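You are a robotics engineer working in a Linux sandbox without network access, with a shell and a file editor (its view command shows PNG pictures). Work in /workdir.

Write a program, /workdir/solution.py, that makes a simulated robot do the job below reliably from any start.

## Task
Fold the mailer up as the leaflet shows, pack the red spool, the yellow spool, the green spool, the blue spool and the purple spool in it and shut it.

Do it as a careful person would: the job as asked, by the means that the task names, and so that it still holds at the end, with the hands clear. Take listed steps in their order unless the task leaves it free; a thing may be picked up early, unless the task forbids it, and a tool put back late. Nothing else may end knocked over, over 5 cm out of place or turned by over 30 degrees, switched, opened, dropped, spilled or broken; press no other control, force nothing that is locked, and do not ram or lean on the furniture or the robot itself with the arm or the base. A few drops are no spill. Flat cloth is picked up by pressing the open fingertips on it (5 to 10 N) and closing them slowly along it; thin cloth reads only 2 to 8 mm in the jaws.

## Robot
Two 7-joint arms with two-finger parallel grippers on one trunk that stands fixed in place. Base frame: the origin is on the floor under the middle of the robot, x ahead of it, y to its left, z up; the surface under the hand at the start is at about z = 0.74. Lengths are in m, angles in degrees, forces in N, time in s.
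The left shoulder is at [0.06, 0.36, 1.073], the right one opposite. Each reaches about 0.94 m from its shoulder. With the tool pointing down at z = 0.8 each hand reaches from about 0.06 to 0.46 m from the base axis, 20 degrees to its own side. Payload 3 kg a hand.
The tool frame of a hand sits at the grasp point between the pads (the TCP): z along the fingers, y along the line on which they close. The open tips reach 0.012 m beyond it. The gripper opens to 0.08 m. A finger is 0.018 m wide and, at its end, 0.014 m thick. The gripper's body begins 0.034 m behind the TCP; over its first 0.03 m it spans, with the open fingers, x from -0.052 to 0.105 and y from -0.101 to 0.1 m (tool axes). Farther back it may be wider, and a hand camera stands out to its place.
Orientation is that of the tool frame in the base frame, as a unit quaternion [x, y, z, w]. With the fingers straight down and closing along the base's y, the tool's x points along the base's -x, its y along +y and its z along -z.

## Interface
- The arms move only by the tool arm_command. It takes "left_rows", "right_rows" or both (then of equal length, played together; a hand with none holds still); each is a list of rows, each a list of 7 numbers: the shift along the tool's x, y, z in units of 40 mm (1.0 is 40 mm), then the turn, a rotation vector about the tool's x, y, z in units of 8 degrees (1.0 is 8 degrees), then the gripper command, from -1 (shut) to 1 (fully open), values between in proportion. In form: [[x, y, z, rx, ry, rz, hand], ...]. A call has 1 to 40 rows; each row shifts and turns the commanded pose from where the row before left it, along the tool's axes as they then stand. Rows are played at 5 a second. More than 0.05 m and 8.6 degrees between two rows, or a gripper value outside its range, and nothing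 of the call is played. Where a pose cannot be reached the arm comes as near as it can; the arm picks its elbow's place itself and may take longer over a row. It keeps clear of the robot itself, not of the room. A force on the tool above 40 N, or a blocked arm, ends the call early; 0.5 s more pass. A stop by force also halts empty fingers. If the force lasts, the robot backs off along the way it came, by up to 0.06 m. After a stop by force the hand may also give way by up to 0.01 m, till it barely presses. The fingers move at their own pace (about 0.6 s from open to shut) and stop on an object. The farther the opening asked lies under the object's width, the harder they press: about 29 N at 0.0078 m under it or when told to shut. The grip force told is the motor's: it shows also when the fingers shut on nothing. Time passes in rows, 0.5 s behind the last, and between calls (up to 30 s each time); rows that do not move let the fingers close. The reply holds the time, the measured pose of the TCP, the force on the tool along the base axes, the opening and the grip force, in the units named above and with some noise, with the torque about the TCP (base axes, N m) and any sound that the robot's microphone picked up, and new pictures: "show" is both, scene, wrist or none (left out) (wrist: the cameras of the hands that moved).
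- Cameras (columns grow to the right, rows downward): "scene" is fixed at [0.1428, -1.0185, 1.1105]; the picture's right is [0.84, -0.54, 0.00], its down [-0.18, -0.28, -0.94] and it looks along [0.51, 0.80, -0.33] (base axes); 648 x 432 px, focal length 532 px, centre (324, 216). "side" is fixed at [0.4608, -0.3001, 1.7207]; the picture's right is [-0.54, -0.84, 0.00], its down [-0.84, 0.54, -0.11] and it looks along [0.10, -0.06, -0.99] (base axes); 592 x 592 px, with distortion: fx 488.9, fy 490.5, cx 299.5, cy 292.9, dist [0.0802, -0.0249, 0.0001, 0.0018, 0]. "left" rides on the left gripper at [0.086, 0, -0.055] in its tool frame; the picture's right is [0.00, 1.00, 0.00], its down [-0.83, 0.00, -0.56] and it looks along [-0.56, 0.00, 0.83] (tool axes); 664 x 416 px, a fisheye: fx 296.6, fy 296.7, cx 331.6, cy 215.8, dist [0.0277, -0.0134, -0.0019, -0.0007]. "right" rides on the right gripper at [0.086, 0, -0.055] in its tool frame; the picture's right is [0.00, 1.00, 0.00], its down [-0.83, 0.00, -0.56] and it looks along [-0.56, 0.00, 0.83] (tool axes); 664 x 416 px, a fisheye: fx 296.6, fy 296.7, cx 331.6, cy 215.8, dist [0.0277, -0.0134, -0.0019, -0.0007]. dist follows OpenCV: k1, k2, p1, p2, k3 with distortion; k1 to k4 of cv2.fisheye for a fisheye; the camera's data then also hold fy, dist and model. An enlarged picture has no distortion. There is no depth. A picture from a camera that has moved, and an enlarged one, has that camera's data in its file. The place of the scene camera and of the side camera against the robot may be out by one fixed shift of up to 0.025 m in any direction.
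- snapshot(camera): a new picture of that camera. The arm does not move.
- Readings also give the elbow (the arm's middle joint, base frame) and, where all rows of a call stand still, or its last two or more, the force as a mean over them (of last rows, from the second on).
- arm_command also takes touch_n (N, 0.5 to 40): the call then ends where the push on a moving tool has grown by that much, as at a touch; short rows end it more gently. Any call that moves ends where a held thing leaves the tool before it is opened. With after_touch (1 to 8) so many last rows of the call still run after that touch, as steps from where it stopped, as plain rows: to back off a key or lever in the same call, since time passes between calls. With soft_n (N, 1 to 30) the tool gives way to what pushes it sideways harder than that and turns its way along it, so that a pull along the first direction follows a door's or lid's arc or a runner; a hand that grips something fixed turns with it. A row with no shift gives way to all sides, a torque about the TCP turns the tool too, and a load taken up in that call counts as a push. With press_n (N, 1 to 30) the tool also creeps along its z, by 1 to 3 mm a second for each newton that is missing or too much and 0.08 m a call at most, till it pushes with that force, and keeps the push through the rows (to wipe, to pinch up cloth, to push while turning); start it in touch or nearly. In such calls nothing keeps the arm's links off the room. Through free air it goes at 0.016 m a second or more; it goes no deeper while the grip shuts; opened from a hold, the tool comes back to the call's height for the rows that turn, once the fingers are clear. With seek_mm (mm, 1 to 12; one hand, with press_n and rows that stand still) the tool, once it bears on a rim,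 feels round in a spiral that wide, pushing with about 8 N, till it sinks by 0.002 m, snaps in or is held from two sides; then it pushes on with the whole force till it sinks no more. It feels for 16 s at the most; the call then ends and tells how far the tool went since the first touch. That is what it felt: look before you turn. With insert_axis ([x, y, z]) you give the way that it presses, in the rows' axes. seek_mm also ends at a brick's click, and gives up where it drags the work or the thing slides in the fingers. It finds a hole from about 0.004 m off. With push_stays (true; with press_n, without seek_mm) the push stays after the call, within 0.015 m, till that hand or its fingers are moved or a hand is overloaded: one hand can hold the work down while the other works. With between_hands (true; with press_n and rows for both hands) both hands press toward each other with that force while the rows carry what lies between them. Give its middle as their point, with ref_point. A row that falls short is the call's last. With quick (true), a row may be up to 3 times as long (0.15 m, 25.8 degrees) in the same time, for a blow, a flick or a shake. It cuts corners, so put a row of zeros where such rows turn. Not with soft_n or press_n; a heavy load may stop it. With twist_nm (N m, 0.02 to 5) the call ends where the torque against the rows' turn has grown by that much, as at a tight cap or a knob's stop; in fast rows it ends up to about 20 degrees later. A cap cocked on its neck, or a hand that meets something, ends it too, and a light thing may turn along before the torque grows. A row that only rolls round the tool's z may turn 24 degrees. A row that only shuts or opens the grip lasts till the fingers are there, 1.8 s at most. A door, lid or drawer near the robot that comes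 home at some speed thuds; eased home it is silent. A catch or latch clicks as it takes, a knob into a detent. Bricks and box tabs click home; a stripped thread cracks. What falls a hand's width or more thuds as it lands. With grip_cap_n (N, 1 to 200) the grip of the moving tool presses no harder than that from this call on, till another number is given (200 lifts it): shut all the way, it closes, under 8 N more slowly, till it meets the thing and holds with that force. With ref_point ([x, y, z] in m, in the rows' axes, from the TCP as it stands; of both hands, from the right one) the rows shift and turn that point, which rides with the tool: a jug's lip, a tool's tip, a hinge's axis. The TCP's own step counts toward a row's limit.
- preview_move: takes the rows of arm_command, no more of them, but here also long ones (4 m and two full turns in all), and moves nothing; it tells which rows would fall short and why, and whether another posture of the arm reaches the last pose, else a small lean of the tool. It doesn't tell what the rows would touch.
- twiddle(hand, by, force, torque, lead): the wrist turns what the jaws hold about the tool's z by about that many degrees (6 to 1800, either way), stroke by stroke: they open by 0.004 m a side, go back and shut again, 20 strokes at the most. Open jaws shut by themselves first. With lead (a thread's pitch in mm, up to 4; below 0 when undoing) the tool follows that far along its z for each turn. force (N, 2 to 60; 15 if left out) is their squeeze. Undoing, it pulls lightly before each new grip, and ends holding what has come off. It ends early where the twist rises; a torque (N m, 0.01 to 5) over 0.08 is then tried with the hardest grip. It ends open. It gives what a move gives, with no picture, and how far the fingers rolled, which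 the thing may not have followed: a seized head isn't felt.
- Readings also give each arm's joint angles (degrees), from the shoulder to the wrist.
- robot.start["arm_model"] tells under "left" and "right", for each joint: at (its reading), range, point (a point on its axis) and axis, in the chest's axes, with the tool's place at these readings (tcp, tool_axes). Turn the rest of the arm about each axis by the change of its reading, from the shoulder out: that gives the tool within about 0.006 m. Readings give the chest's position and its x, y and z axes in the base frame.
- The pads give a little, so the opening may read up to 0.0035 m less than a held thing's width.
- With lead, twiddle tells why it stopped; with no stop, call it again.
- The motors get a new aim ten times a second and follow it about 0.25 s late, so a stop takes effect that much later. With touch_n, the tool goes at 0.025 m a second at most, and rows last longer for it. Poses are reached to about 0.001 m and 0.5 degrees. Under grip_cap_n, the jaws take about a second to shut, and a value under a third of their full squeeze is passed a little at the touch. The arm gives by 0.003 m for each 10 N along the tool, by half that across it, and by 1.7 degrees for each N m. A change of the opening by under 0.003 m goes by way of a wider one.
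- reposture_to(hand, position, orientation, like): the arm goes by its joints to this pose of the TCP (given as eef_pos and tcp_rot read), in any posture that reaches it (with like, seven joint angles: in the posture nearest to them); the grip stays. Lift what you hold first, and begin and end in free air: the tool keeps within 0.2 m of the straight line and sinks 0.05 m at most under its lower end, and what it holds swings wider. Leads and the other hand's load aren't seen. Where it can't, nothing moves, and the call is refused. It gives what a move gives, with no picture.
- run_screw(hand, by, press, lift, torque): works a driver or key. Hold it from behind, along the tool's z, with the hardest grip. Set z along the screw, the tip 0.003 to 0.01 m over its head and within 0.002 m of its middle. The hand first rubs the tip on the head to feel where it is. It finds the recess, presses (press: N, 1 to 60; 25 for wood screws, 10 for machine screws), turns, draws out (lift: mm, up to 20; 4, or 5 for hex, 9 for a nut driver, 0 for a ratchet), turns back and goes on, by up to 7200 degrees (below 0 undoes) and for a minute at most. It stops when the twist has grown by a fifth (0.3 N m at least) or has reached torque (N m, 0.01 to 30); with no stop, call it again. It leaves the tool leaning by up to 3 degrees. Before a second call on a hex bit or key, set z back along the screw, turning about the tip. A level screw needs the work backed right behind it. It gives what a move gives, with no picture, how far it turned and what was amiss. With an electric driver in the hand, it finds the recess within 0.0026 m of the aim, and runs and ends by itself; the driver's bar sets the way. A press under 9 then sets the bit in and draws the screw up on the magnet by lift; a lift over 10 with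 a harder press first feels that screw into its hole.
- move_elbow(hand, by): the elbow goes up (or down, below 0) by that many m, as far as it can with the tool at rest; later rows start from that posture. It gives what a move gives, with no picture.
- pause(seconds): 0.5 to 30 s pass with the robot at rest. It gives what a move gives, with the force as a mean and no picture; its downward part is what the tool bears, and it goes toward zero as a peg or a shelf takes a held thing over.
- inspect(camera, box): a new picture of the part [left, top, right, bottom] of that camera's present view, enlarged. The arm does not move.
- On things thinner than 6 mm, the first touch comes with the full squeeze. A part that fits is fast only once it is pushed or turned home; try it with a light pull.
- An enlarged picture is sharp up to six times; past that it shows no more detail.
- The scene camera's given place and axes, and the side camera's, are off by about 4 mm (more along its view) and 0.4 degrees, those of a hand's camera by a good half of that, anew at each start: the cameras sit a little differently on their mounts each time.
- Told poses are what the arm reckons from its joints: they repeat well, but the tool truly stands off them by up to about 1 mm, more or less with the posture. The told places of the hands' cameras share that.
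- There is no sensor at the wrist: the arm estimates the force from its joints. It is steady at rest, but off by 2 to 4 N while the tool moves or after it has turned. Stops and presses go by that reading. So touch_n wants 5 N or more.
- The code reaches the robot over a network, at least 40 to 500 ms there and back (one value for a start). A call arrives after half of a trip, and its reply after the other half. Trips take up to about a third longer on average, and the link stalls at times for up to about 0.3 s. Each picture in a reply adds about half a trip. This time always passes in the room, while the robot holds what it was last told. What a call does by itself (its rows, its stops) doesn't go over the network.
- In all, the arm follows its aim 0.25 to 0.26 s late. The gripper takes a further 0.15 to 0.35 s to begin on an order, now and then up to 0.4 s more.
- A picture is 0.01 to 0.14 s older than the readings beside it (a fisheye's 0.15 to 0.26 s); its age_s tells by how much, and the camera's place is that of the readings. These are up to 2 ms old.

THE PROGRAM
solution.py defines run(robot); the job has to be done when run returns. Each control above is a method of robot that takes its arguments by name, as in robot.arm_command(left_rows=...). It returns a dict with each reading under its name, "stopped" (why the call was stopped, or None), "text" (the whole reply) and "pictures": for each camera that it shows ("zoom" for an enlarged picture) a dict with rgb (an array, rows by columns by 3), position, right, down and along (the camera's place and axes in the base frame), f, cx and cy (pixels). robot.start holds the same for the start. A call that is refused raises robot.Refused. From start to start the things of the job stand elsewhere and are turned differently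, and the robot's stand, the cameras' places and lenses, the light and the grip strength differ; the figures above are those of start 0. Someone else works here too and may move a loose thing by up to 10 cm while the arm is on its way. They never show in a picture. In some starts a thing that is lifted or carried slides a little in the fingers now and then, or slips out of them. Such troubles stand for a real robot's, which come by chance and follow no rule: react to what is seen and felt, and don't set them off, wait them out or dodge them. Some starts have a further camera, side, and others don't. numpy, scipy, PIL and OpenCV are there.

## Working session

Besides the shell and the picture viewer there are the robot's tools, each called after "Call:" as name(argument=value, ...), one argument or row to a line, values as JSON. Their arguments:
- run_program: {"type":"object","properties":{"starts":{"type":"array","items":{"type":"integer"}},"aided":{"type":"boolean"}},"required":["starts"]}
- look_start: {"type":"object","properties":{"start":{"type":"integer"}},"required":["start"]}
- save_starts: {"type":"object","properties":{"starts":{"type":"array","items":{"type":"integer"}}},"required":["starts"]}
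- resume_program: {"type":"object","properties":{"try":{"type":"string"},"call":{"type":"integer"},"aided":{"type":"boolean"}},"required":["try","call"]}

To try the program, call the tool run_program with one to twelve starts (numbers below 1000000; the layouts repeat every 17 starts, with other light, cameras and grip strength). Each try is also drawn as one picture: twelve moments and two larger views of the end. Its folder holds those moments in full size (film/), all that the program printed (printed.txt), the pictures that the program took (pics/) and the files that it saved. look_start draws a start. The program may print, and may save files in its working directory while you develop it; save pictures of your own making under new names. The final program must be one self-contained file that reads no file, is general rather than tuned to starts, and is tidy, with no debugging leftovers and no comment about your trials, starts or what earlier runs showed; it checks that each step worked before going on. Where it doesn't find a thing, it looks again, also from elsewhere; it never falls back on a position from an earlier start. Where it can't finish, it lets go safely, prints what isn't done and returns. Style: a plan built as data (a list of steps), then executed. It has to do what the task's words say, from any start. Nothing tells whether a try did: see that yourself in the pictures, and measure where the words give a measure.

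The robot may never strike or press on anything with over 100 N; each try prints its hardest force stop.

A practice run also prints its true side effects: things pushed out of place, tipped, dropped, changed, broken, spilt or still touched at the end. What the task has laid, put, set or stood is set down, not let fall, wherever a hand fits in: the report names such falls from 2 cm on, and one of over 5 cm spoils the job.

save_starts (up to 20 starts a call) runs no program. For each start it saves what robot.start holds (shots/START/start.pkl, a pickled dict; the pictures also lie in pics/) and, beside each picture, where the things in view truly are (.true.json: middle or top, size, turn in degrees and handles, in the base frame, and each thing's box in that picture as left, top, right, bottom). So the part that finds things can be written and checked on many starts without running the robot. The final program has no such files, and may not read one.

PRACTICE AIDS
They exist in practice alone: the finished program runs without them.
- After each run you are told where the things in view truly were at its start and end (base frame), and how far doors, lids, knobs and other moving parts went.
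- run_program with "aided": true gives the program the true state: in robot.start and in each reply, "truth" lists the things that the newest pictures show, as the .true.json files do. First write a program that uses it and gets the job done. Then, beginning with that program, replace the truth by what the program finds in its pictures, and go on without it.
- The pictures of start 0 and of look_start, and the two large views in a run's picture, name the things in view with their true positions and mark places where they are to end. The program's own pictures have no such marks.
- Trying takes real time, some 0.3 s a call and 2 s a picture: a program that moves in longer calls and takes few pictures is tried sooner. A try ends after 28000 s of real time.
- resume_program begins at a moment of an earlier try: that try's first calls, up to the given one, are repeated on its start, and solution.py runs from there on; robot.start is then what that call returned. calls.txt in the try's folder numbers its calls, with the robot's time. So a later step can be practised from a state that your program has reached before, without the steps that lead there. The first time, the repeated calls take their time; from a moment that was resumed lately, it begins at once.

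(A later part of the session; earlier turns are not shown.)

View /workdir/tmp/scenes.png

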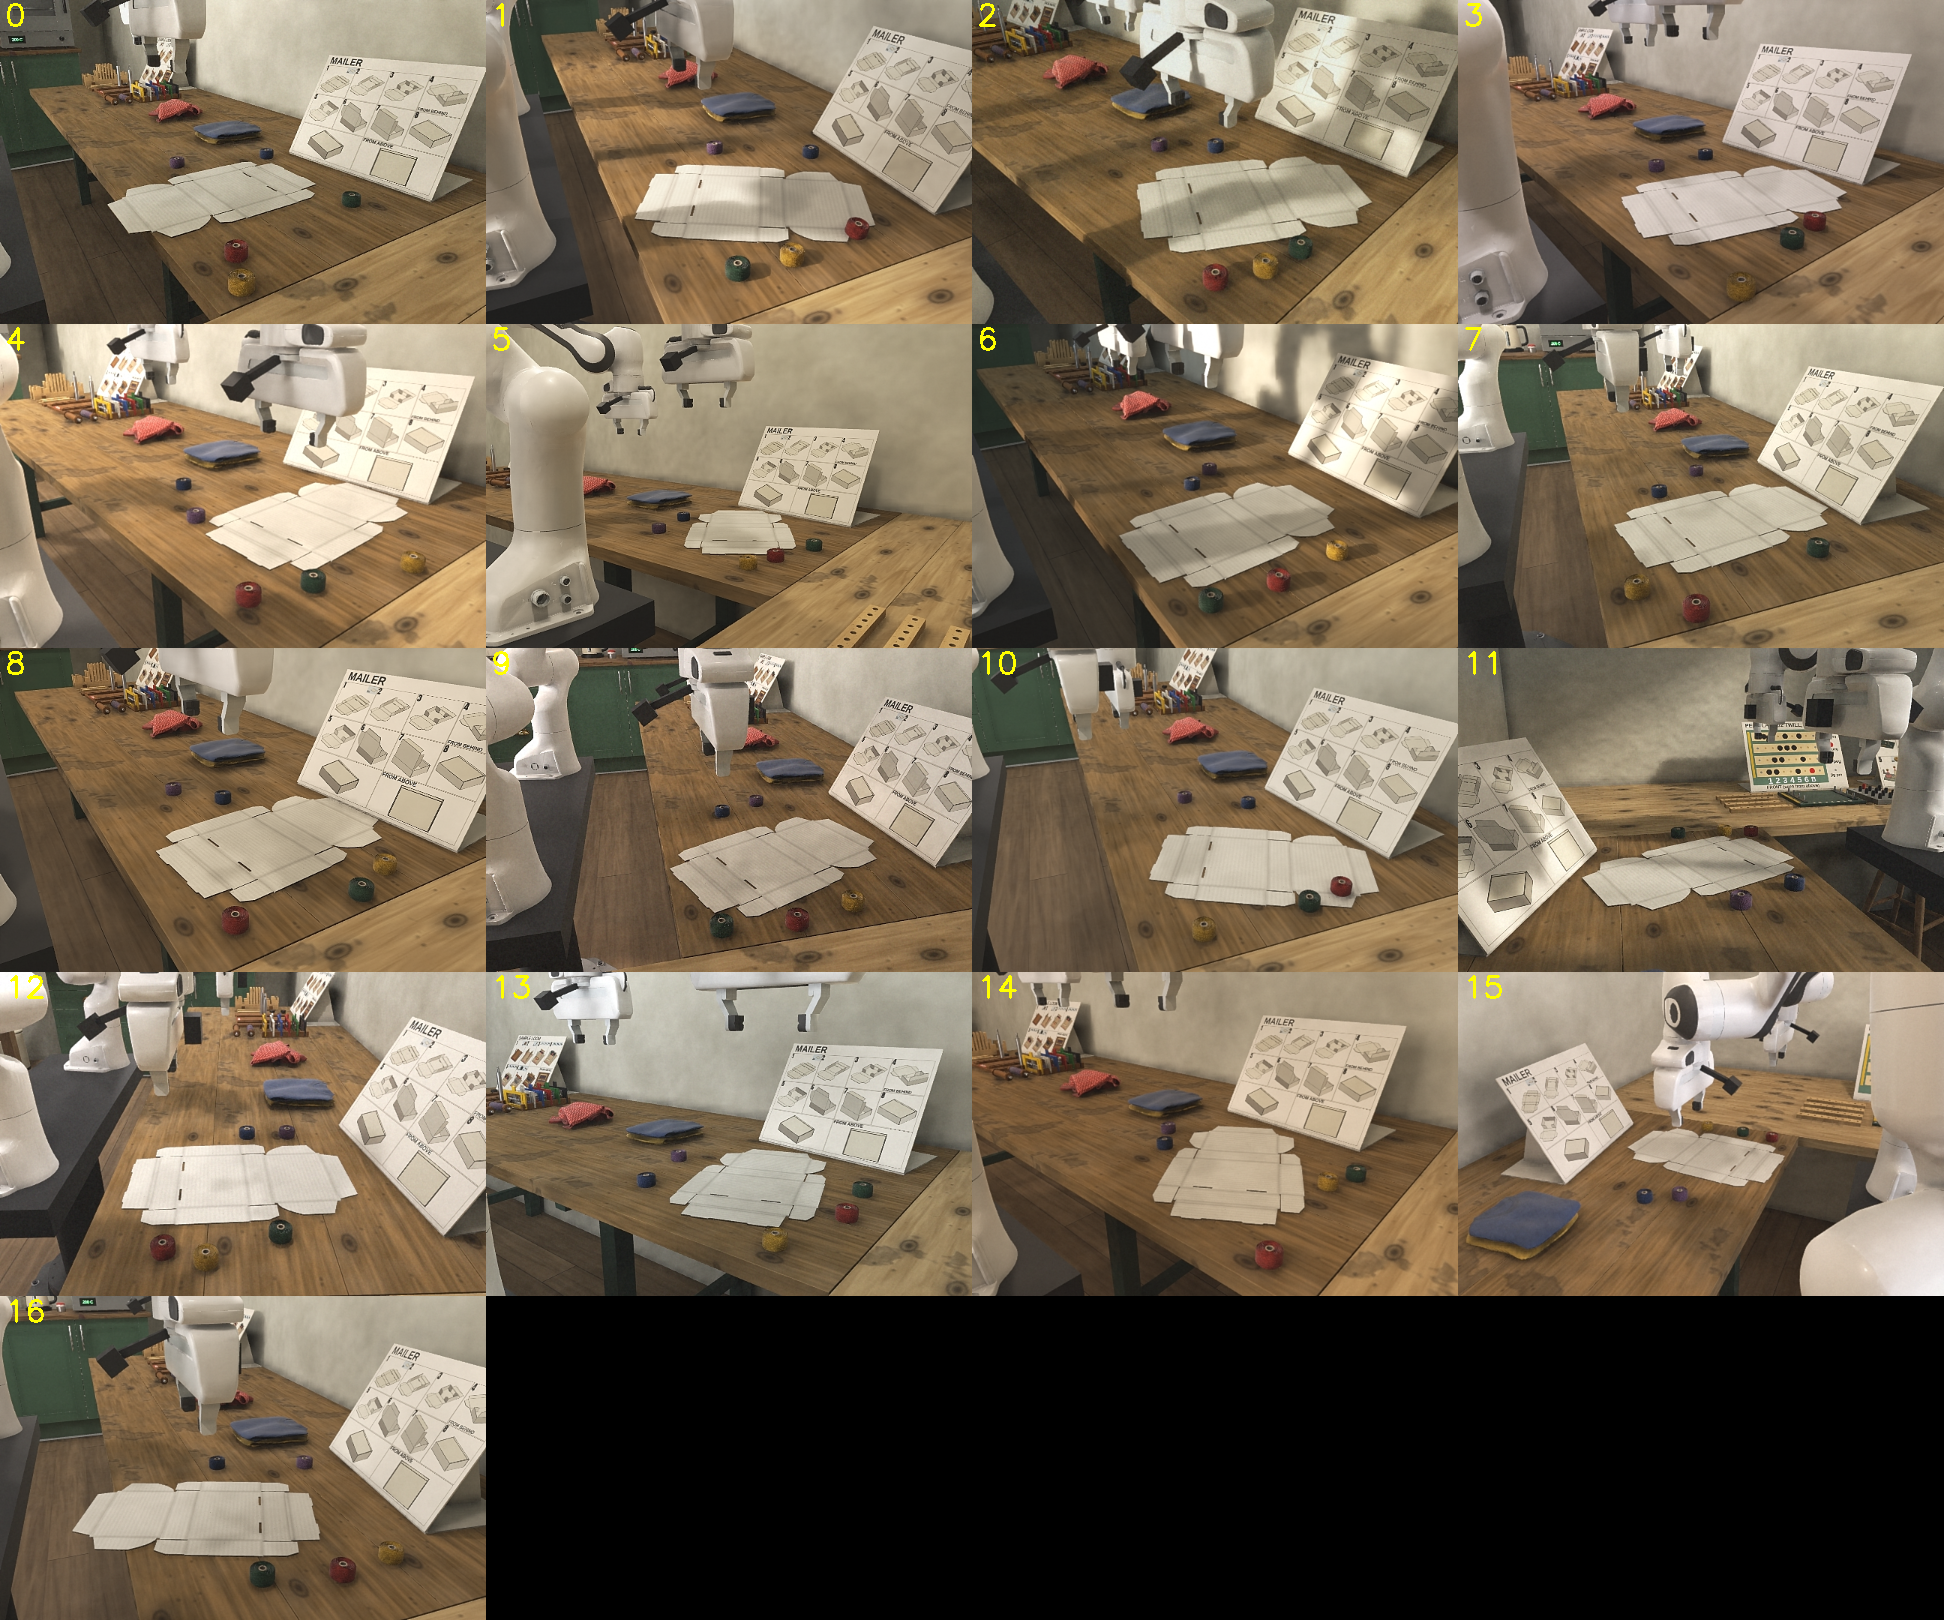

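View /workdir/tmp/sides.png

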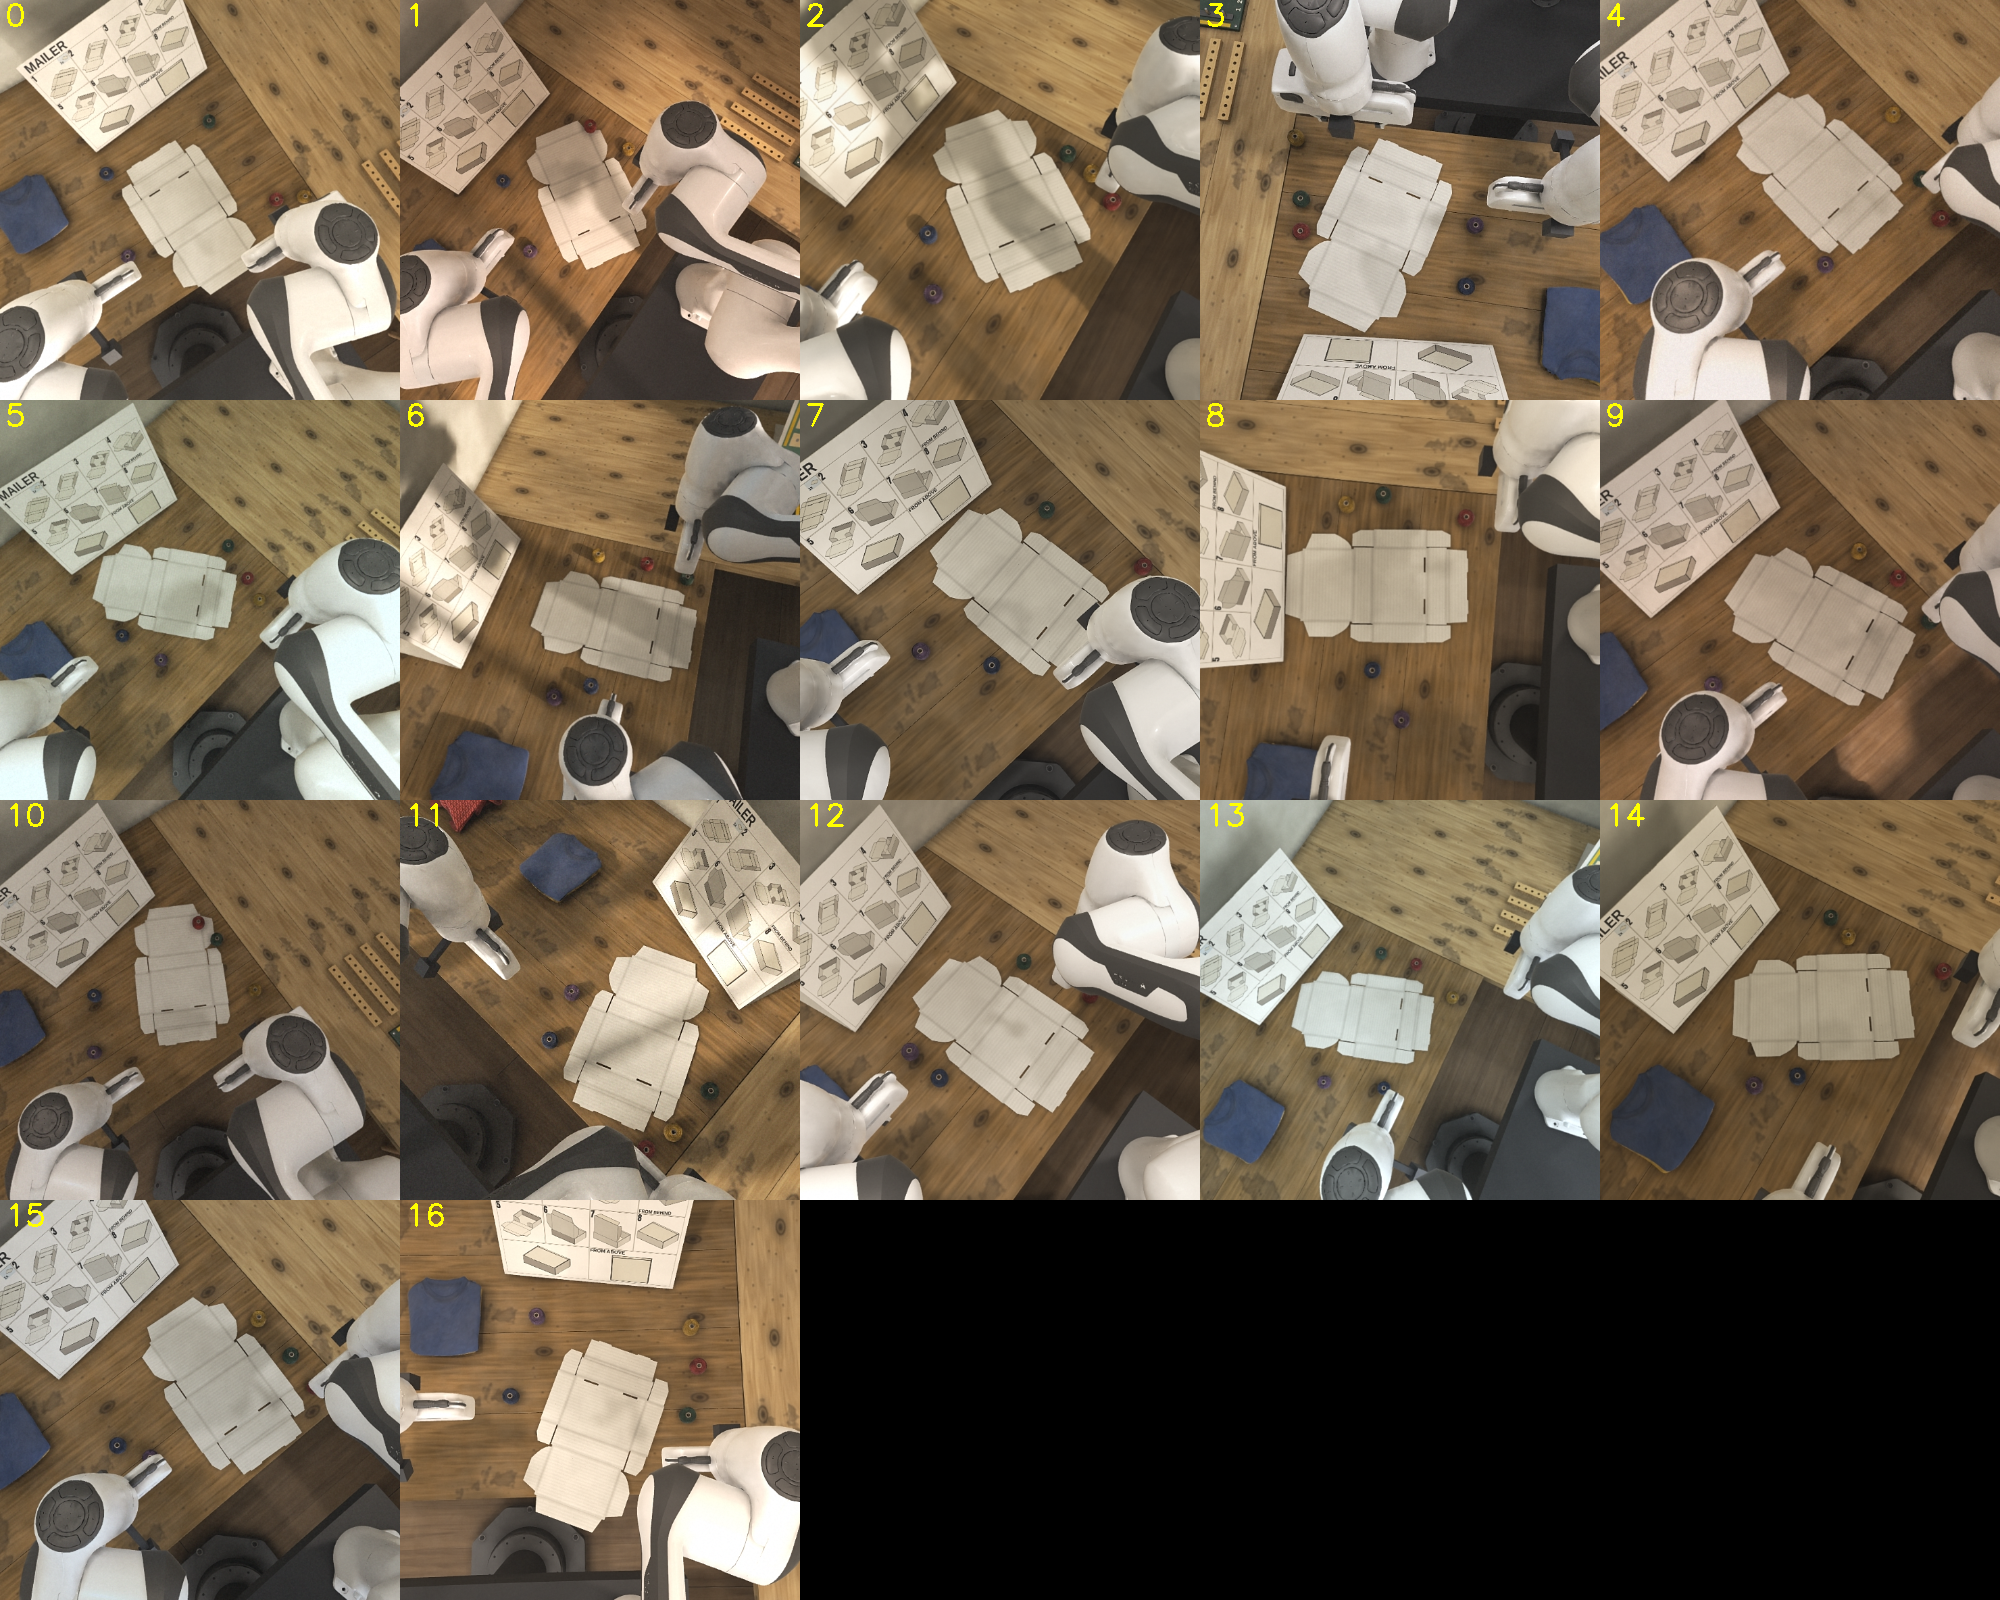

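```bash
cd /workdir; python3 -c "
import pickle,json,glob
for s in range(17):
    d=pickle.load(open(f'shots/{s}/start.pkl','rb'))
    T={}
    for f in glob.glob(f'shots/{s}/pics/*.true.json'):
        for t in json.load(open(f))['things']: T[t['name']]=t
    m=T['mailer']
    print(s,m['centre'],m['size'],m['yaw'],m['foot_top_z'],T.get('mailer inside',{}).get('size'),d['chest position'],d['left_eef_pos'],d['right_eef_pos'])
    print('    ',[(k,v['centre'][:2],v.get('size')) for k,v in T.items() if 'mailer' not in k])
    print('    ',[(k[7:]) for k,v in T.items() if 'mailer' in k])
"
```

```text
0 [0.587, -0.308, 0.742] [0.183, 0.133, 0.003] 90.0 [0.74, 0.743] [0.156, 0.096] [-0.0001, -0.0, 1.0731] [0.4789, -0.0775, 1.0564] [0.3781, -0.4468, 1.0428]
     [('red spool', [0.438, -0.545], [0.038, 0.038, 0.022]), ('yellow spool', [0.402, -0.618], [0.038, 0.038, 0.022]), ('green spool', [0.74, -0.508], [0.038, 0.038, 0.022]), ('blue spool', [0.769, -0.17], [0.038, 0.038, 0.022]), ('purple spool', [0.532, -0.1], [0.038, 0.038, 0.022])]
     ['', 'inside', 'left lid wing', 'left back ear', 'lid', 'lid flap', 'right back ear', 'right lid wing', 'back wall', 'right side', 'left side']
1 [0.451, -0.361, 0.741] [0.183, 0.133, 0.003] -119.0 [0.74, 0.743] [0.156, 0.096] [-0.0001, -0.0, 1.0731] [0.5158, -0.0863, 1.0121] [0.3477, -0.4626, 1.0346]
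     [('red spool', [0.606, -0.561], [0.038, 0.038, 0.022]), ('yellow spool', [0.467, -0.573], [0.038, 0.038, 0.022]), ('green spool', [0.375, -0.566], [0.038, 0.038, 0.022]), ('blue spool', [0.711, -0.266], [0.038, 0.038, 0.022]), ('purple spool', [0.515, -0.152], [0.038, 0.038, 0.022]), ('folded blue t-shirt', [0.686, 0.066], [0.18, 0.199, 0.02])]
     ['', 'inside', 'right side', 'right front ear', 'left front ear', 'right back ear', 'left side', 'front wall', 'wall top', 'inner wall']
2 [0.544, -0.447, 0.741] [0.183, 0.133, 0.003] -123.0 [0.74, 0.743] [0.156, 0.096] [0.0002, -0.0002, 1.073] [0.6107, -0.0386, 1.0021] [0.3925, -0.5453, 1.0113]
     [('red spool', [0.377, -0.587], [0.038, 0.038, 0.022]), ('yellow spool', [0.449, -0.624], [0.038, 0.038, 0.022]), ('green spool', [0.522, -0.638], [0.038, 0.038, 0.022]), ('blue spool', [0.675, -0.292], [0.038, 0.038, 0.022]), ('purple spool', [0.587, -0.195], [0.038, 0.038, 0.022]), ('folded blue t-shirt', [0.736, 0.016], [0.18, 0.199, 0.02]), ('folded yellow t-shirt', [0.741, 0.022], [0.18, 0.199, 0.02])]
     ['', 'inside', 'right front ear', 'right side', 'front wall', 'right back ear', 'wall top', 'inner wall', 'back wall']
3 [0.465, -0.346, 0.741] [0.183, 0.133, 0.003] -106.0 [0.74, 0.743] [0.156, 0.096] [-0.0, -0.0001, 1.0729] [0.4804, -0.0671, 1.034] [0.3755, -0.3979, 1.0686]
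     [('red spool', [0.54, -0.533], [0.038, 0.038, 0.022]), ('yellow spool', [0.314, -0.585], [0.038, 0.038, 0.022]), ('green spool', [0.464, -0.546], [0.038, 0.038, 0.022]), ('blue spool', [0.618, -0.138], [0.038, 0.038, 0.022]), ('purple spool', [0.477, -0.128], [0.038, 0.038, 0.022])]
     ['', 'inside', 'right front ear', 'left front ear', 'front wall', 'right side', 'wall top', 'left side', 'inner wall', 'left back ear', 'right back ear']
4 [0.587, -0.38, 0.741] [0.183, 0.133, 0.003] -87.0 [0.74, 0.743] [0.156, 0.096] [-0.0001, 0.0002, 1.0729] [0.4828, -0.0516, 1.0086] [0.4188, -0.5254, 0.9871]
     [('red spool', [0.352, -0.516], [0.038, 0.038, 0.022]), ('yellow spool', [0.621, -0.616], [0.038, 0.038, 0.022]), ('green spool', [0.451, -0.551], [0.038, 0.038, 0.022]), ('blue spool', [0.522, -0.064], [0.038, 0.038, 0.022]), ('purple spool', [0.444, -0.237], [0.038, 0.038, 0.022]), ('folded blue t-shirt', [0.736, 0.066], [0.18, 0.199, 0.02])]
     ['', 'inside', 'right front ear', 'inner wall', 'wall top', 'front wall', 'right side', 'left front ear', 'left side', 'right back ear']
5 [0.584, -0.377, 0.741] [0.183, 0.133, 0.003] -55.0 [0.74, 0.743] [0.156, 0.096] [0.0, 0.0001, 1.073] [0.5409, -0.0159, 1.0037] [0.3273, -0.478, 1.0819]
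     [('red spool', [0.468, -0.554], [0.038, 0.038, 0.022]), ('yellow spool', [0.396, -0.531], [0.038, 0.038, 0.022]), ('green spool', [0.587, -0.588], [0.038, 0.038, 0.022]), ('blue spool', [0.612, -0.154], [0.038, 0.038, 0.022]), ('purple spool', [0.476, -0.188], [0.038, 0.038, 0.022]), ('folded blue t-shirt', [0.736, 0.066], [0.18, 0.199, 0.02]), ('folded yellow t-shirt', [0.741, 0.072], [0.18, 0.199, 0.02])]
     ['', 'inside', 'left lid wing', 'left back ear', 'inner wall', 'left side', 'wall top', 'left front ear', 'front wall']
6 [0.49, -0.44, 0.741] [0.183, 0.133, 0.003] -89.0 [0.74, 0.743] [0.156, 0.096] [-0.0, -0.0, 1.073] [0.4821, -0.0551, 1.0018] [0.4148, -0.4998, 1.0751]
     [('red spool', [0.494, -0.636], [0.038, 0.038, 0.022]), ('yellow spool', [0.64, -0.627], [0.038, 0.038, 0.022]), ('green spool', [0.374, -0.618], [0.038, 0.038, 0.022]), ('blue spool', [0.555, -0.247], [0.038, 0.038, 0.022]), ('purple spool', [0.635, -0.197], [0.038, 0.038, 0.022]), ('folded blue t-shirt', [0.736, 0.016], [0.18, 0.199, 0.02]), ('folded yellow t-shirt', [0.741, 0.022], [0.18, 0.199, 0.02])]
     ['', 'inside', 'right front ear', 'front wall', 'wall top', 'inner wall', 'right side', 'left side', 'left front ear']
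7 [0.529, -0.43, 0.741] [0.183, 0.133, 0.003] -81.0 [0.74, 0.743] [0.156, 0.096] [-0.0, 0.0001, 1.073] [0.5902, -0.0388, 1.0049] [0.3777, -0.4097, 0.9995]
     [('red spool', [0.423, -0.673], [0.038, 0.038, 0.022]), ('yellow spool', [0.356, -0.597], [0.038, 0.038, 0.022]), ('green spool', [0.678, -0.599], [0.038, 0.038, 0.022]), ('blue spool', [0.481, -0.254], [0.038, 0.038, 0.022]), ('purple spool', [0.61, -0.153], [0.038, 0.038, 0.022]), ('folded blue t-shirt', [0.736, 0.016], [0.18, 0.199, 0.02]), ('folded yellow t-shirt', [0.741, 0.022], [0.18, 0.199, 0.02])]
     ['', 'inside', 'inner wall', 'wall top', 'front wall', 'left front ear', 'left side', 'right front ear', 'right side']
8 [0.534, -0.403, 0.742] [0.183, 0.133, 0.003] -85.0 [0.74, 0.743] [0.156, 0.096] [-0.0, -0.0002, 1.0729] [0.5889, -0.0365, 1.0829] [0.3698, -0.5609, 1.0412]
     [('red spool', [0.391, -0.581], [0.038, 0.038, 0.022]), ('yellow spool', [0.681, -0.585], [0.038, 0.038, 0.022]), ('green spool', [0.595, -0.618], [0.038, 0.038, 0.022]), ('blue spool', [0.577, -0.198], [0.038, 0.038, 0.022]), ('purple spool', [0.498, -0.095], [0.038, 0.038, 0.022]), ('folded blue t-shirt', [0.736, 0.066], [0.18, 0.199, 0.02]), ('folded yellow t-shirt', [0.741, 0.072], [0.18, 0.199, 0.02])]
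     ['', 'inside', 'right front ear', 'inner wall', 'wall top', 'front wall', 'right side', 'right back ear', 'left front ear']
9 [0.538, -0.371, 0.741] [0.183, 0.133, 0.003] -69.0 [0.74, 0.743] [0.156, 0.096] [-0.0001, -0.0001, 1.0731] [0.4793, -0.0742, 0.9871] [0.4192, -0.5275, 1.0285]
     [('red spool', [0.544, -0.568], [0.038, 0.038, 0.022]), ('yellow spool', [0.657, -0.544], [0.038, 0.038, 0.022]), ('green spool', [0.42, -0.554], [0.038, 0.038, 0.022]), ('blue spool', [0.515, -0.116], [0.038, 0.038, 0.022]), ('purple spool', [0.619, -0.074], [0.038, 0.038, 0.022])]
     ['', 'inside', 'right front ear', 'inner wall', 'wall top', 'left back ear', 'left side', 'front wall', 'right side', 'left lid wing', 'left front ear']
10 [0.647, -0.359, 0.741] [0.183, 0.133, 0.003] -117.0 [0.74, 0.743] [0.156, 0.096] [-0.0001, -0.0001, 1.073] [0.4802, -0.0669, 0.9829] [0.3771, -0.3852, 1.067]
     [('red spool', [0.789, -0.521], [0.038, 0.038, 0.022]), ('yellow spool', [0.515, -0.538], [0.038, 0.038, 0.022]), ('green spool', [0.712, -0.536], [0.038, 0.038, 0.022]), ('blue spool', [0.776, -0.133], [0.038, 0.038, 0.022]), ('purple spool', [0.632, -0.046], [0.038, 0.038, 0.022])]
     ['', 'inside', 'left front ear', 'inner wall', 'wall top', 'right front ear', 'front wall', 'left side', 'right side', 'left back ear']
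11 [0.593, -0.32, 0.742] [0.183, 0.133, 0.003] -68.0 [0.74, 0.743] [0.156, 0.096] [-0.0001, -0.0001, 1.0731] [0.4855, -0.0133, 1.0055] [0.4057, -0.535, 0.996]
     [('red spool', [0.451, -0.486], [0.038, 0.038, 0.022]), ('yellow spool', [0.518, -0.505], [0.038, 0.038, 0.022]), ('green spool', [0.643, -0.509], [0.038, 0.038, 0.022]), ('blue spool', [0.473, -0.162], [0.038, 0.038, 0.022]), ('purple spool', [0.595, -0.114], [0.038, 0.038, 0.022]), ('dobby lag', [0.335, -0.78], [0.212, 0.026, 0.014])]
     ['', 'inside', 'right front ear', 'inner wall', 'wall top', 'front wall', 'left side', 'left back ear', 'left front ear']
12 [0.453, -0.404, 0.742] [0.183, 0.133, 0.003] -88.0 [0.74, 0.743] [0.156, 0.096] [-0.0001, 0.0, 1.0731] [0.4821, -0.0541, 1.0139] [0.4011, -0.5386, 1.0076]
     [('red spool', [0.384, -0.607], [0.038, 0.038, 0.022]), ('yellow spool', [0.451, -0.63], [0.038, 0.038, 0.022]), ('green spool', [0.568, -0.577], [0.038, 0.038, 0.022]), ('blue spool', [0.529, -0.22], [0.038, 0.038, 0.022]), ('purple spool', [0.624, -0.222], [0.038, 0.038, 0.022]), ('folded blue t-shirt', [0.686, 0.016], [0.18, 0.199, 0.02]), ('folded yellow t-shirt', [0.691, 0.022], [0.18, 0.199, 0.02])]
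     ['', 'inside', 'right front ear', 'right side', 'front wall', 'wall top', 'right back ear', 'inner wall', 'back wall']
13 [0.638, -0.323, 0.741] [0.183, 0.133, 0.003] -71.0 [0.74, 0.743] [0.156, 0.096] [0.0, 0.0001, 1.0729] [0.4824, -0.0522, 1.0356] [0.3659, -0.5247, 1.066]
     [('red spool', [0.615, -0.53], [0.038, 0.038, 0.022]), ('yellow spool', [0.461, -0.483], [0.038, 0.038, 0.022]), ('green spool', [0.737, -0.511], [0.038, 0.038, 0.022]), ('blue spool', [0.524, -0.137], [0.038, 0.038, 0.022]), ('purple spool', [0.69, -0.071], [0.038, 0.038, 0.022]), ('dobby lag', [0.335, -0.77], [0.212, 0.026, 0.014])]
     ['', 'inside', 'left front ear', 'left side', 'left back ear', 'inner wall', 'wall top', 'right front ear', 'front wall', 'left lid wing']
14 [0.518, -0.468, 0.741] [0.183, 0.133, 0.003] -58.0 [0.74, 0.743] [0.156, 0.096] [0.0, 0.0001, 1.073] [0.4073, -0.0528, 1.0651] [0.3164, -0.4704, 1.0808]
     [('red spool', [0.35, -0.667], [0.038, 0.038, 0.022]), ('yellow spool', [0.599, -0.631], [0.038, 0.038, 0.022]), ('green spool', [0.665, -0.657], [0.038, 0.038, 0.022]), ('blue spool', [0.525, -0.258], [0.038, 0.038, 0.022]), ('purple spool', [0.599, -0.19], [0.038, 0.038, 0.022])]
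     ['', 'inside', 'left front ear', 'inner wall', 'wall top', 'front wall', 'left side', 'right front ear', 'left back ear', 'right side', 'back wall']
15 [0.524, -0.366, 0.741] [0.183, 0.133, 0.003] -94.0 [0.74, 0.743] [0.156, 0.096] [0.0, 0.0, 1.0731] [0.4818, -0.0584, 0.9907] [0.417, -0.5227, 1.0027]
     [('red spool', [0.421, -0.538], [0.038, 0.038, 0.022]), ('yellow spool', [0.639, -0.544], [0.038, 0.038, 0.022]), ('green spool', [0.516, -0.542], [0.038, 0.038, 0.022]), ('blue spool', [0.607, -0.081], [0.038, 0.038, 0.022]), ('purple spool', [0.536, -0.123], [0.038, 0.038, 0.022])]
     ['', 'inside', 'right front ear', 'right side', 'front wall', 'wall top', 'inner wall', 'left front ear', 'left side', 'right back ear', 'left back ear']
16 [0.546, -0.307, 0.742] [0.183, 0.133, 0.003] 69.0 [0.74, 0.743] [0.156, 0.096] [-0.0001, 0.0001, 1.073] [0.5326, -0.0034, 1.0318] [0.446, -0.5019, 1.0077]
     [('red spool', [0.652, -0.541], [0.038, 0.038, 0.022]), ('yellow spool', [0.749, -0.528], [0.038, 0.038, 0.022]), ('green spool', [0.534, -0.51], [0.038, 0.038, 0.022]), ('blue spool', [0.59, -0.087], [0.038, 0.038, 0.022]), ('purple spool', [0.785, -0.151], [0.038, 0.038, 0.022])]
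     ['', 'inside', 'left side', 'left back ear', 'left front ear', 'left lid wing', 'right back ear', 'right lid wing', 'back wall', 'right side', 'front wall']
```

```bash
cd /workdir; cat > solution.py <<'E'
import numpy as np, json, pickle
def run(robot):
    print(json.dumps(robot.start.get('truth'),indent=0)[:200])
    print([m for m in dir(robot) if not m.startswith('_')])
    for box in ([20,0,320,230],[20,50,130,160],[100,30,210,140],[160,0,270,90],[80,110,190,220],[170,40,280,150],[200,70,310,180]):
        r=robot.inspect(camera='side',box=box)
    for box in ([385,65,648,275],[415,85,515,175],[505,85,605,175],[560,90,648,200],[405,120,505,210],[470,130,570,220],[470,180,590,270]):
        r=robot.inspect(camera='scene',box=box)
    for box in ([170,195,390,445],[170,195,320,325],[130,200,430,330]):
        r=robot.inspect(camera='side' if box[0]==170 else 'scene',box=box)
    print(r['text']); print(r.keys()); print({k:v for k,v in r['pictures']['zoom'].items() if k!='rgb'})
    for t in r.get('truth',[]): print(t)
E
```

```text
(no output)
```

Call:
run_program(
  starts=[0],
  aided=true,
)

```text
start 0: the program ran to its end; ended at 2 s after 17 calls; force stops 0; side effects: none; picture: runs/002_start0/film.png
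truly, at the start (base frame, m): mailer middle [0.587, -0.308, 0.742], turned 90.0 degrees; red spool middle [0.438, -0.545, 0.751], turned -1.0 degrees; mailer inside top [0.585, -0.308, 0.743], turned 90.0 degrees; yellow spool middle [0.402, -0.618, 0.751], turned 131.0 degrees; green spool middle [0.74, -0.508, 0.751], turned 144.0 degrees; blue spool middle [0.769, -0.17, 0.751], turned -123.0 degrees; purple spool middle [0.532, -0.1, 0.751], turned 152.0 degrees; mailer left lid wing middle [0.411, -0.413, 0.741], turned to 0.0 degrees (shut 90.0, open 0.0); mailer left back ear middle [0.499, -0.423, 0.742], turned to 0.0 degrees (shut 90.0, open 0.0); mailer lid middle [0.414, -0.309, 0.741], turned to 0.0 degrees (shut 90.0, open 0.0); mailer lid flap middle [0.334, -0.31, 0.741], turned to -0.0 degrees (shut 90.0, open 0.0); mailer right back ear middle [0.498, -0.195, 0.742], turned to 0.0 degrees (shut 90.0, open 0.0); mailer right lid wing middle [0.41, -0.205, 0.741], turned to 0.0 degrees (shut 90.0, open 0.0); mailer back wall middle [0.498, -0.309, 0.742], turned to -0.0 degrees (shut 90.0, open 0.0); mailer right side middle [0.586, -0.194, 0.742], turned to -0.0 degrees (shut 90.0, open 0.0); mailer left side middle [0.588, -0.422, 0.742], turned to -0.0 degrees (shut 90.0, open 0.0)
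truly, at the end (base frame, m): mailer middle [0.587, -0.308, 0.742], turned 90.0 degrees; red spool middle [0.438, -0.545, 0.751], turned -1.0 degrees; mailer inside top [0.585, -0.308, 0.743], turned 90.0 degrees; yellow spool middle [0.402, -0.618, 0.751], turned 131.0 degrees; green spool middle [0.74, -0.508, 0.751], turned 144.0 degrees; blue spool middle [0.769, -0.17, 0.751], turned -123.0 degrees; purple spool middle [0.532, -0.1, 0.751], turned 152.0 degrees; mailer left lid wing middle [0.411, -0.413, 0.741], turned to 0.0 degrees (shut 90.0, open 0.0); mailer left back ear middle [0.499, -0.423, 0.742], turned to 0.0 degrees (shut 90.0, open 0.0); mailer lid middle [0.414, -0.309, 0.741], turned to 0.0 degrees (shut 90.0, open 0.0); mailer lid flap middle [0.334, -0.31, 0.741], turned to -0.0 degrees (shut 90.0, open 0.0); mailer right back ear middle [0.498, -0.195, 0.742], turned to 0.0 degrees (shut 90.0, open 0.0); mailer right lid wing middle [0.41, -0.205, 0.741], turned to 0.0 degrees (shut 90.0, open 0.0); mailer back wall middle [0.498, -0.309, 0.742], turned to -0.0 degrees (shut 90.0, open 0.0); mailer right side middle [0.586, -0.194, 0.742], turned to -0.0 degrees (shut 90.0, open 0.0); mailer left side middle [0.588, -0.422, 0.742], turned to -0.0 degrees (shut 90.0, open 0.0)
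truly, parts that move: mailer left lid wing turns from 90 (shut) to 0 (open) degrees: 0 at the start, 0 to 0 on the way, 0 at the end; mailer left back ear turns from 90 (shut) to 0 (open) degrees: 0 at the start, 0 to 0 on the way, 0 at the end; mailer lid turns from 90 (shut) to 0 (open) degrees: 0 at the start, 0 to 0 on the way, 0 at the end; mailer lid flap turns from 90 (shut) to 0 (open) degrees: -0 at the start, -0 to -0 on the way, -0 at the end; mailer right back ear turns from 90 (shut) to 0 (open) degrees: 0 at the start, 0 to 0 on the way, 0 at the end; mailer right lid wing turns from 90 (shut) to 0 (open) degrees: 0 at the start, 0 to 0 on the way, 0 at the end; mailer back wall turns from 90 (shut) to 0 (open) degrees: -0 at the start, -0 to -0 on the way, -0 at the end; mailer right side turns from 90 (shut) to 0 (open) degrees: -0 at the start, -0 to -0 on the way, -0 at the end
: 0, 'foot_top_z': [0.74, 0.762]}
{'name': 'mailer inside', 'top': [0.585, -0.308, 0.743], 'size': [0.156, 0.096], 'yaw': 90.0}
{'name': 'yellow spool', 'centre': [0.402, -0.618, 0.751], 'size': [0.038, 0.038, 0.022], 'yaw': 131.0, 'tilt': 0, 'foot_top_z': [0.74, 0.762]}
{'name': 'green spool', 'centre': [0.74, -0.508, 0.751], 'size': [0.038, 0.038, 0.022], 'yaw': 144.0, 'tilt': 0, 'foot_top_z': [0.74, 0.762]}
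{'name': 'blue spool', 'centre': [0.769, -0.17, 0.751], 'size': [0.038, 0.038, 0.022], 'yaw': -123.0, 'tilt': 0, 'foot_top_z': [0.74, 0.762]}
{'name': 'purple spool', 'centre': [0.532, -0.1, 0.751], 'size': [0.038, 0.038, 0.022], 'yaw': 152.0, 'tilt': 0, 'foot_top_z': [0.74, 0.762]}
{'name': 'mailer left lid wing', 'centre': [0.411, -0.413, 0.741], 'handles': [[0.401, -0.425, 0.741]], 'moves': 'turns', 'axis': [-1.0, -0.01, 0.0], 'pivot': [0.414, -0.396, 0.741], 'now': 0.0, 'shut_open': [90.0, 0.0]}
{'name': 'mailer left back ear', 'centre': [0.499, -0.423, 0.742], 'handles': [[0.48, -0.414, 0.742]], 'moves': 'turns', 'axis': [-0.01, 1.0, 0.0], 'pivot': [0.524, -0.423, 0.742], 'now': 0.0, 'shut_open': [90.0, 0.0]}
{'name': 'mailer lid', 'centre': [0.414, -0.309, 0.741], 'moves': 'turns', 'axis': [-0.01, 1.0, 0.0], 'pivot': [0.475, -0.309, 0.741], 'now': 0.0, 'shut_open': [90.0, 0.0]}
{'name': 'mailer lid flap', 'centre': [0.334, -0.31, 0.741], 'handles': [[0.323, -0.31, 0.741]], 'moves': 'turns', 'axis': [-0.01, 1.0, 0.0], 'pivot': [0.352, -0.31, 0.741], 'now': -0.0, 'shut_open': [90.0, 0.0]}
{'name': 'mailer right back ear', 'centre': [0.498, -0.195, 0.742], 'handles': [[0.479, -0.199, 0.742]], 'moves': 'turns', 'axis': [-0.01, 1.0, 0.0], 'pivot': [0.523, -0.194, 0.742], 'now': 0.0, 'shut_open': [90.0, 0.0]}
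{'name': 'mailer right lid wing', 'centre': [0.41, -0.205, 0.741], 'handles': [[0.4, -0.193, 0.741]], 'moves': 'turns', 'axis': [1.0, 0.01, 0.0], 'pivot': [0.413, -0.222, 0.741], 'now': 0.0, 'shut_open': [90.0, 0.0]}
{'name': 'mailer back wall', 'centre': [0.498, -0.309, 0.742], 'moves': 'turns', 'axis': [-0.01, 1.0, 0.0], 'pivot': [0.52, -0.309, 0.742], 'now': -0.0, 'shut_open': [90.0, 0.0]}
{'name': 'mailer right side', 'centre': [0.586, -0.194, 0.742], 'moves': 'turns', 'axis': [1.0, 0.01, 0.0], 'pivot': [0.586, -0.217, 0.742], 'now': -0.0, 'shut_open': [90.0, 0.0]}
{'name': 'mailer left side', 'centre': [0.588, -0.422, 0.742], 'moves': 'turns', 'axis': [-1.0, -0.01, 0.0], 'pivot': [0.587, -0.4, 0.742], 'now': -0.0, 'shut_open': [90.0, 0.0]}
```

```bash
cd /workdir; ls runs/002_start0 runs/002_start0/*/; head -60 runs/002_start0/printed.txt; cat runs/002_start0/calls.txt; python3 -c "
import cv2,glob
for f in sorted(glob.glob('runs/002_start0/pics/*.png')+glob.glob('runs/002_start0/film/*')): print(f,cv2.imread(f).shape)"
```

```text
runs/002_start0:
calls.txt
film
film.png
pics
printed.txt
solution.py

runs/002_start0/film/:
00_0s.png
01_0s.png
02_0s.png
03_0s.png
04_0s.png
05_0s.png
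06_2s.png
07_2s.png
08_2s.png
09_2s.png
10_2s.png
11_2s.png

runs/002_start0/pics/:
000_left.json
000_left.png
000_right.json
000_right.png
000_scene.json
000_scene.png
000_side.json
000_side.png
001_zoom.json
001_zoom.png
002_zoom.json
002_zoom.png
003_zoom.json
003_zoom.png
004_zoom.json
004_zoom.png
005_zoom.json
005_zoom.png
006_zoom.json
006_zoom.png
007_zoom.json
007_zoom.png
008_zoom.json
008_zoom.png
009_zoom.json
009_zoom.png
010_zoom.json
010_zoom.png
011_zoom.json
011_zoom.png
012_zoom.json
012_zoom.png
013_zoom.json
013_zoom.png
014_zoom.json
014_zoom.png
015_zoom.json
015_zoom.png
016_zoom.json
016_zoom.png
017_zoom.json
017_zoom.png
[
{
"name": "mailer",
"centre": [
0.587,
-0.308,
0.742
],
"size": [
0.183,
0.133,
0.003
],
"yaw": 90.0,
"tilt": 0,
"foot_top_z": [
0.74,
0.743
]
},
{
"name": "red spool",
"centre": [
0.438,
-0.545,
0.
['Refused', 'start']
2.16 times; it has an f, cx and cy of its own
dict_keys(['stopped', 'text', '2.16 times; it has an f, cx and cy of its own', 'truth', 'pictures'])
{'position': array([ 0.1428, -1.0185,  1.1105]), 'right': array([ 0.8442, -0.536 ,  0.    ]), 'down': array([-0.179 , -0.282 , -0.9426]), 'along': array([ 0.5052,  0.7958, -0.334 ]), 'f': 1149.1, 'cx': 419.0, 'cy': 110.2, 'age_s': 0.102}
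{'name': 'mailer', 'centre': [0.587, -0.308, 0.742], 'size': [0.183, 0.133, 0.003], 'yaw': 90.0, 'tilt': 0, 'foot_top_z': [0.74, 0.743]}
{'name': 'red spool', 'centre': [0.438, -0.545, 0.751], 'size': [0.038, 0.038, 0.022], 'yaw': -1.0, 'tilt': 0, 'foot_top_z': [0.74, 0.762]}
{'name': 'mailer inside', 'top': [0.585, -0.308, 0.743], 'size': [0.156, 0.096], 'yaw': 90.0}
{'name': 'yellow spool', 'centre': [0.402, -0.618, 0.751], 'size': [0.038, 0.038, 0.022], 'yaw': 131.0, 'tilt': 0, 'foot_top_z': [0.74, 0.762]}
{'name': 'green spool', 'centre': [0.74, -0.508, 0.751], 'size': [0.038, 0.038, 0.022], 'yaw': 144.0, 'tilt': 0, 'foot_top_z': [0.74, 0.762]}
{'name': 'blue spool', 'centre': [0.769, -0.17, 0.751], 'size': [0.038, 0.038, 0.022], 'yaw': -123.0, 'tilt': 0, 'foot_top_z': [0.74, 0.762]}
{'name': 'purple spool', 'centre': [0.532, -0.1, 0.751], 'size': [0.038, 0.038, 0.022], 'yaw': 152.0, 'tilt': 0, 'foot_top_z': [0.74, 0.762]}
{'name': 'mailer left lid wing', 'centre': [0.411, -0.413, 0.741], 'handles': [[0.401, -0.425, 0.741]], 'moves': 'turns', 'axis': [-1.0, -0.01, 0.0], 'pivot': [0.414, -0.396, 0.741], 'now': 0.0, 'shut_open': [90.0, 0.0]}
{'name': 'mailer left back ear', 'centre': [0.499, -0.423, 0.742], 'handles': [[0.48, -0.414, 0.742]], 'moves': 'turns', 'axis': [-0.01, 1.0, 0.0], 'pivot': [0.524, -0.423, 0.742], 'now': 0.0, 'shut_open': [90.0, 0.0]}
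{'name': 'mailer lid', 'centre': [0.414, -0.309, 0.741], 'moves': 'turns', 'axis': [-0.01, 1.0, 0.0], 'pivot': [0.475, -0.309, 0.741], 'now': 0.0, 'shut_open': [90.0, 0.0]}
{'name': 'mailer lid flap', 'centre': [0.334, -0.31, 0.741], 'handles': [[0.323, -0.31, 0.741]], 'moves': 'turns', 'axis': [-0.01, 1.0, 0.0], 'pivot': [0.352, -0.31, 0.741], 'now': -0.0, 'shut_open': [90.0, 0.0]}
{'name': 'mailer right back ear', 'centre': [0.498, -0.195, 0.742], 'handles': [[0.479, -0.199, 0.742]], 'moves': 'turns', 'axis': [-0.01, 1.0, 0.0], 'pivot': [0.523, -0.194, 0.742], 'now': 0.0, 'shut_open': [90.0, 0.0]}
{'name': 'mailer right lid wing', 'centre': [0.41, -0.205, 0.741], 'handles': [[0.4, -0.193, 0.741]], 'moves': 'turns', 'axis': [1.0, 0.01, 0.0], 'pivot': [0.413, -0.222, 0.741], 'now': 0.0, 'shut_open': [90.0, 0.0]}
{'name': 'mailer back wall', 'centre': [0.498, -0.309, 0.742], 'moves': 'turns', 'axis': [-0.01, 1.0, 0.0], 'pivot': [0.52, -0.309, 0.742], 'now': -0.0, 'shut_open': [90.0, 0.0]}
{'name': 'mailer right side', 'centre': [0.586, -0.194, 0.742], 'moves': 'turns', 'axis': [1.0, 0.01, 0.0], 'pivot': [0.586, -0.217, 0.742], 'now': -0.0, 'shut_open': [90.0, 0.0]}
{'name': 'mailer left side', 'centre': [0.588, -0.422, 0.742], 'moves': 'turns', 'axis': [-1.0, -0.01, 0.0], 'pivot': [0.587, -0.4, 0.742], 'now': -0.0, 'shut_open': [90.0, 0.0]}
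1 0.1 s inspect
2 0.2 s inspect
3 0.3 s inspect
4 0.5 s inspect
5 0.6 s inspect
6 0.7 s inspect
7 0.8 s inspect
8 0.9 s inspect
9 1.1 s inspect
10 1.2 s inspect
11 1.3 s inspect
12 1.5 s inspect
13 1.6 s inspect
14 1.7 s inspect
15 1.8 s inspect
16 1.9 s inspect
17 2.1 s inspect
runs/002_start0/film/00_0s.png (400, 640, 3)
runs/002_start0/film/01_0s.png (400, 640, 3)
runs/002_start0/film/02_0s.png (400, 640, 3)
runs/002_start0/film/03_0s.png (400, 640, 3)
runs/002_start0/film/04_0s.png (400, 640, 3)
runs/002_start0/film/05_0s.png (400, 640, 3)
runs/002_start0/film/06_2s.png (400, 640, 3)
runs/002_start0/film/07_2s.png (400, 640, 3)
runs/002_start0/film/08_2s.png (400, 640, 3)
runs/002_start0/film/09_2s.png (400, 640, 3)
runs/002_start0/film/10_2s.png (400, 640, 3)
runs/002_start0/film/11_2s.png (400, 640, 3)
runs/002_start0/pics/000_left.png (416, 664, 3)
runs/002_start0/pics/000_right.png (416, 664, 3)
runs/002_start0/pics/000_scene.png (432, 648, 3)
runs/002_start0/pics/000_side.png (592, 592, 3)
runs/002_start0/pics/001_zoom.png (592, 592, 3)
runs/002_start0/pics/002_zoom.png (592, 592, 3)
runs/002_start0/pics/003_zoom.png (592, 592, 3)
runs/002_start0/pics/004_zoom.png (592, 592, 3)
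runs/002_start0/pics/005_zoom.png (592, 592, 3)
runs/002_start0/pics/006_zoom.png (592, 592, 3)
runs/002_start0/pics/007_zoom.png (592, 592, 3)
runs/002_start0/pics/008_zoom.png (432, 648, 3)
runs/002_start0/pics/009_zoom.png (432, 648, 3)
runs/002_start0/pics/010_zoom.png (432, 648, 3)
runs/002_start0/pics/011_zoom.png (432, 648, 3)
runs/002_start0/pics/012_zoom.png (432, 648, 3)
runs/002_start0/pics/013_zoom.png (432, 648, 3)
runs/002_start0/pics/014_zoom.png (432, 648, 3)
runs/002_start0/pics/015_zoom.png (592, 592, 3)
runs/002_start0/pics/016_zoom.png (592, 592, 3)
runs/002_start0/pics/017_zoom.png (432, 648, 3)
```

```bash
cd /workdir; python3 -c "
import cv2,numpy as np
p='runs/002_start0/pics/%03d_zoom.png'
a=[cv2.imread(p%i) for i in range(1,8)]+[cv2.imread(p%15),cv2.imread(p%16)]
cv2.imwrite('tmp/a.png',np.vstack([np.hstack(a[i*3:i*3+3]) for i in range(3)]))
a=[cv2.imread(p%i) for i in range(8,15)]+[cv2.imread(p%17),cv2.imread(p%17)]
cv2.imwrite('tmp/b.png',np.vstack([np.hstack(a[i*3:i*3+3]) for i in range(3)]))
"
```

```text
(no output)
```

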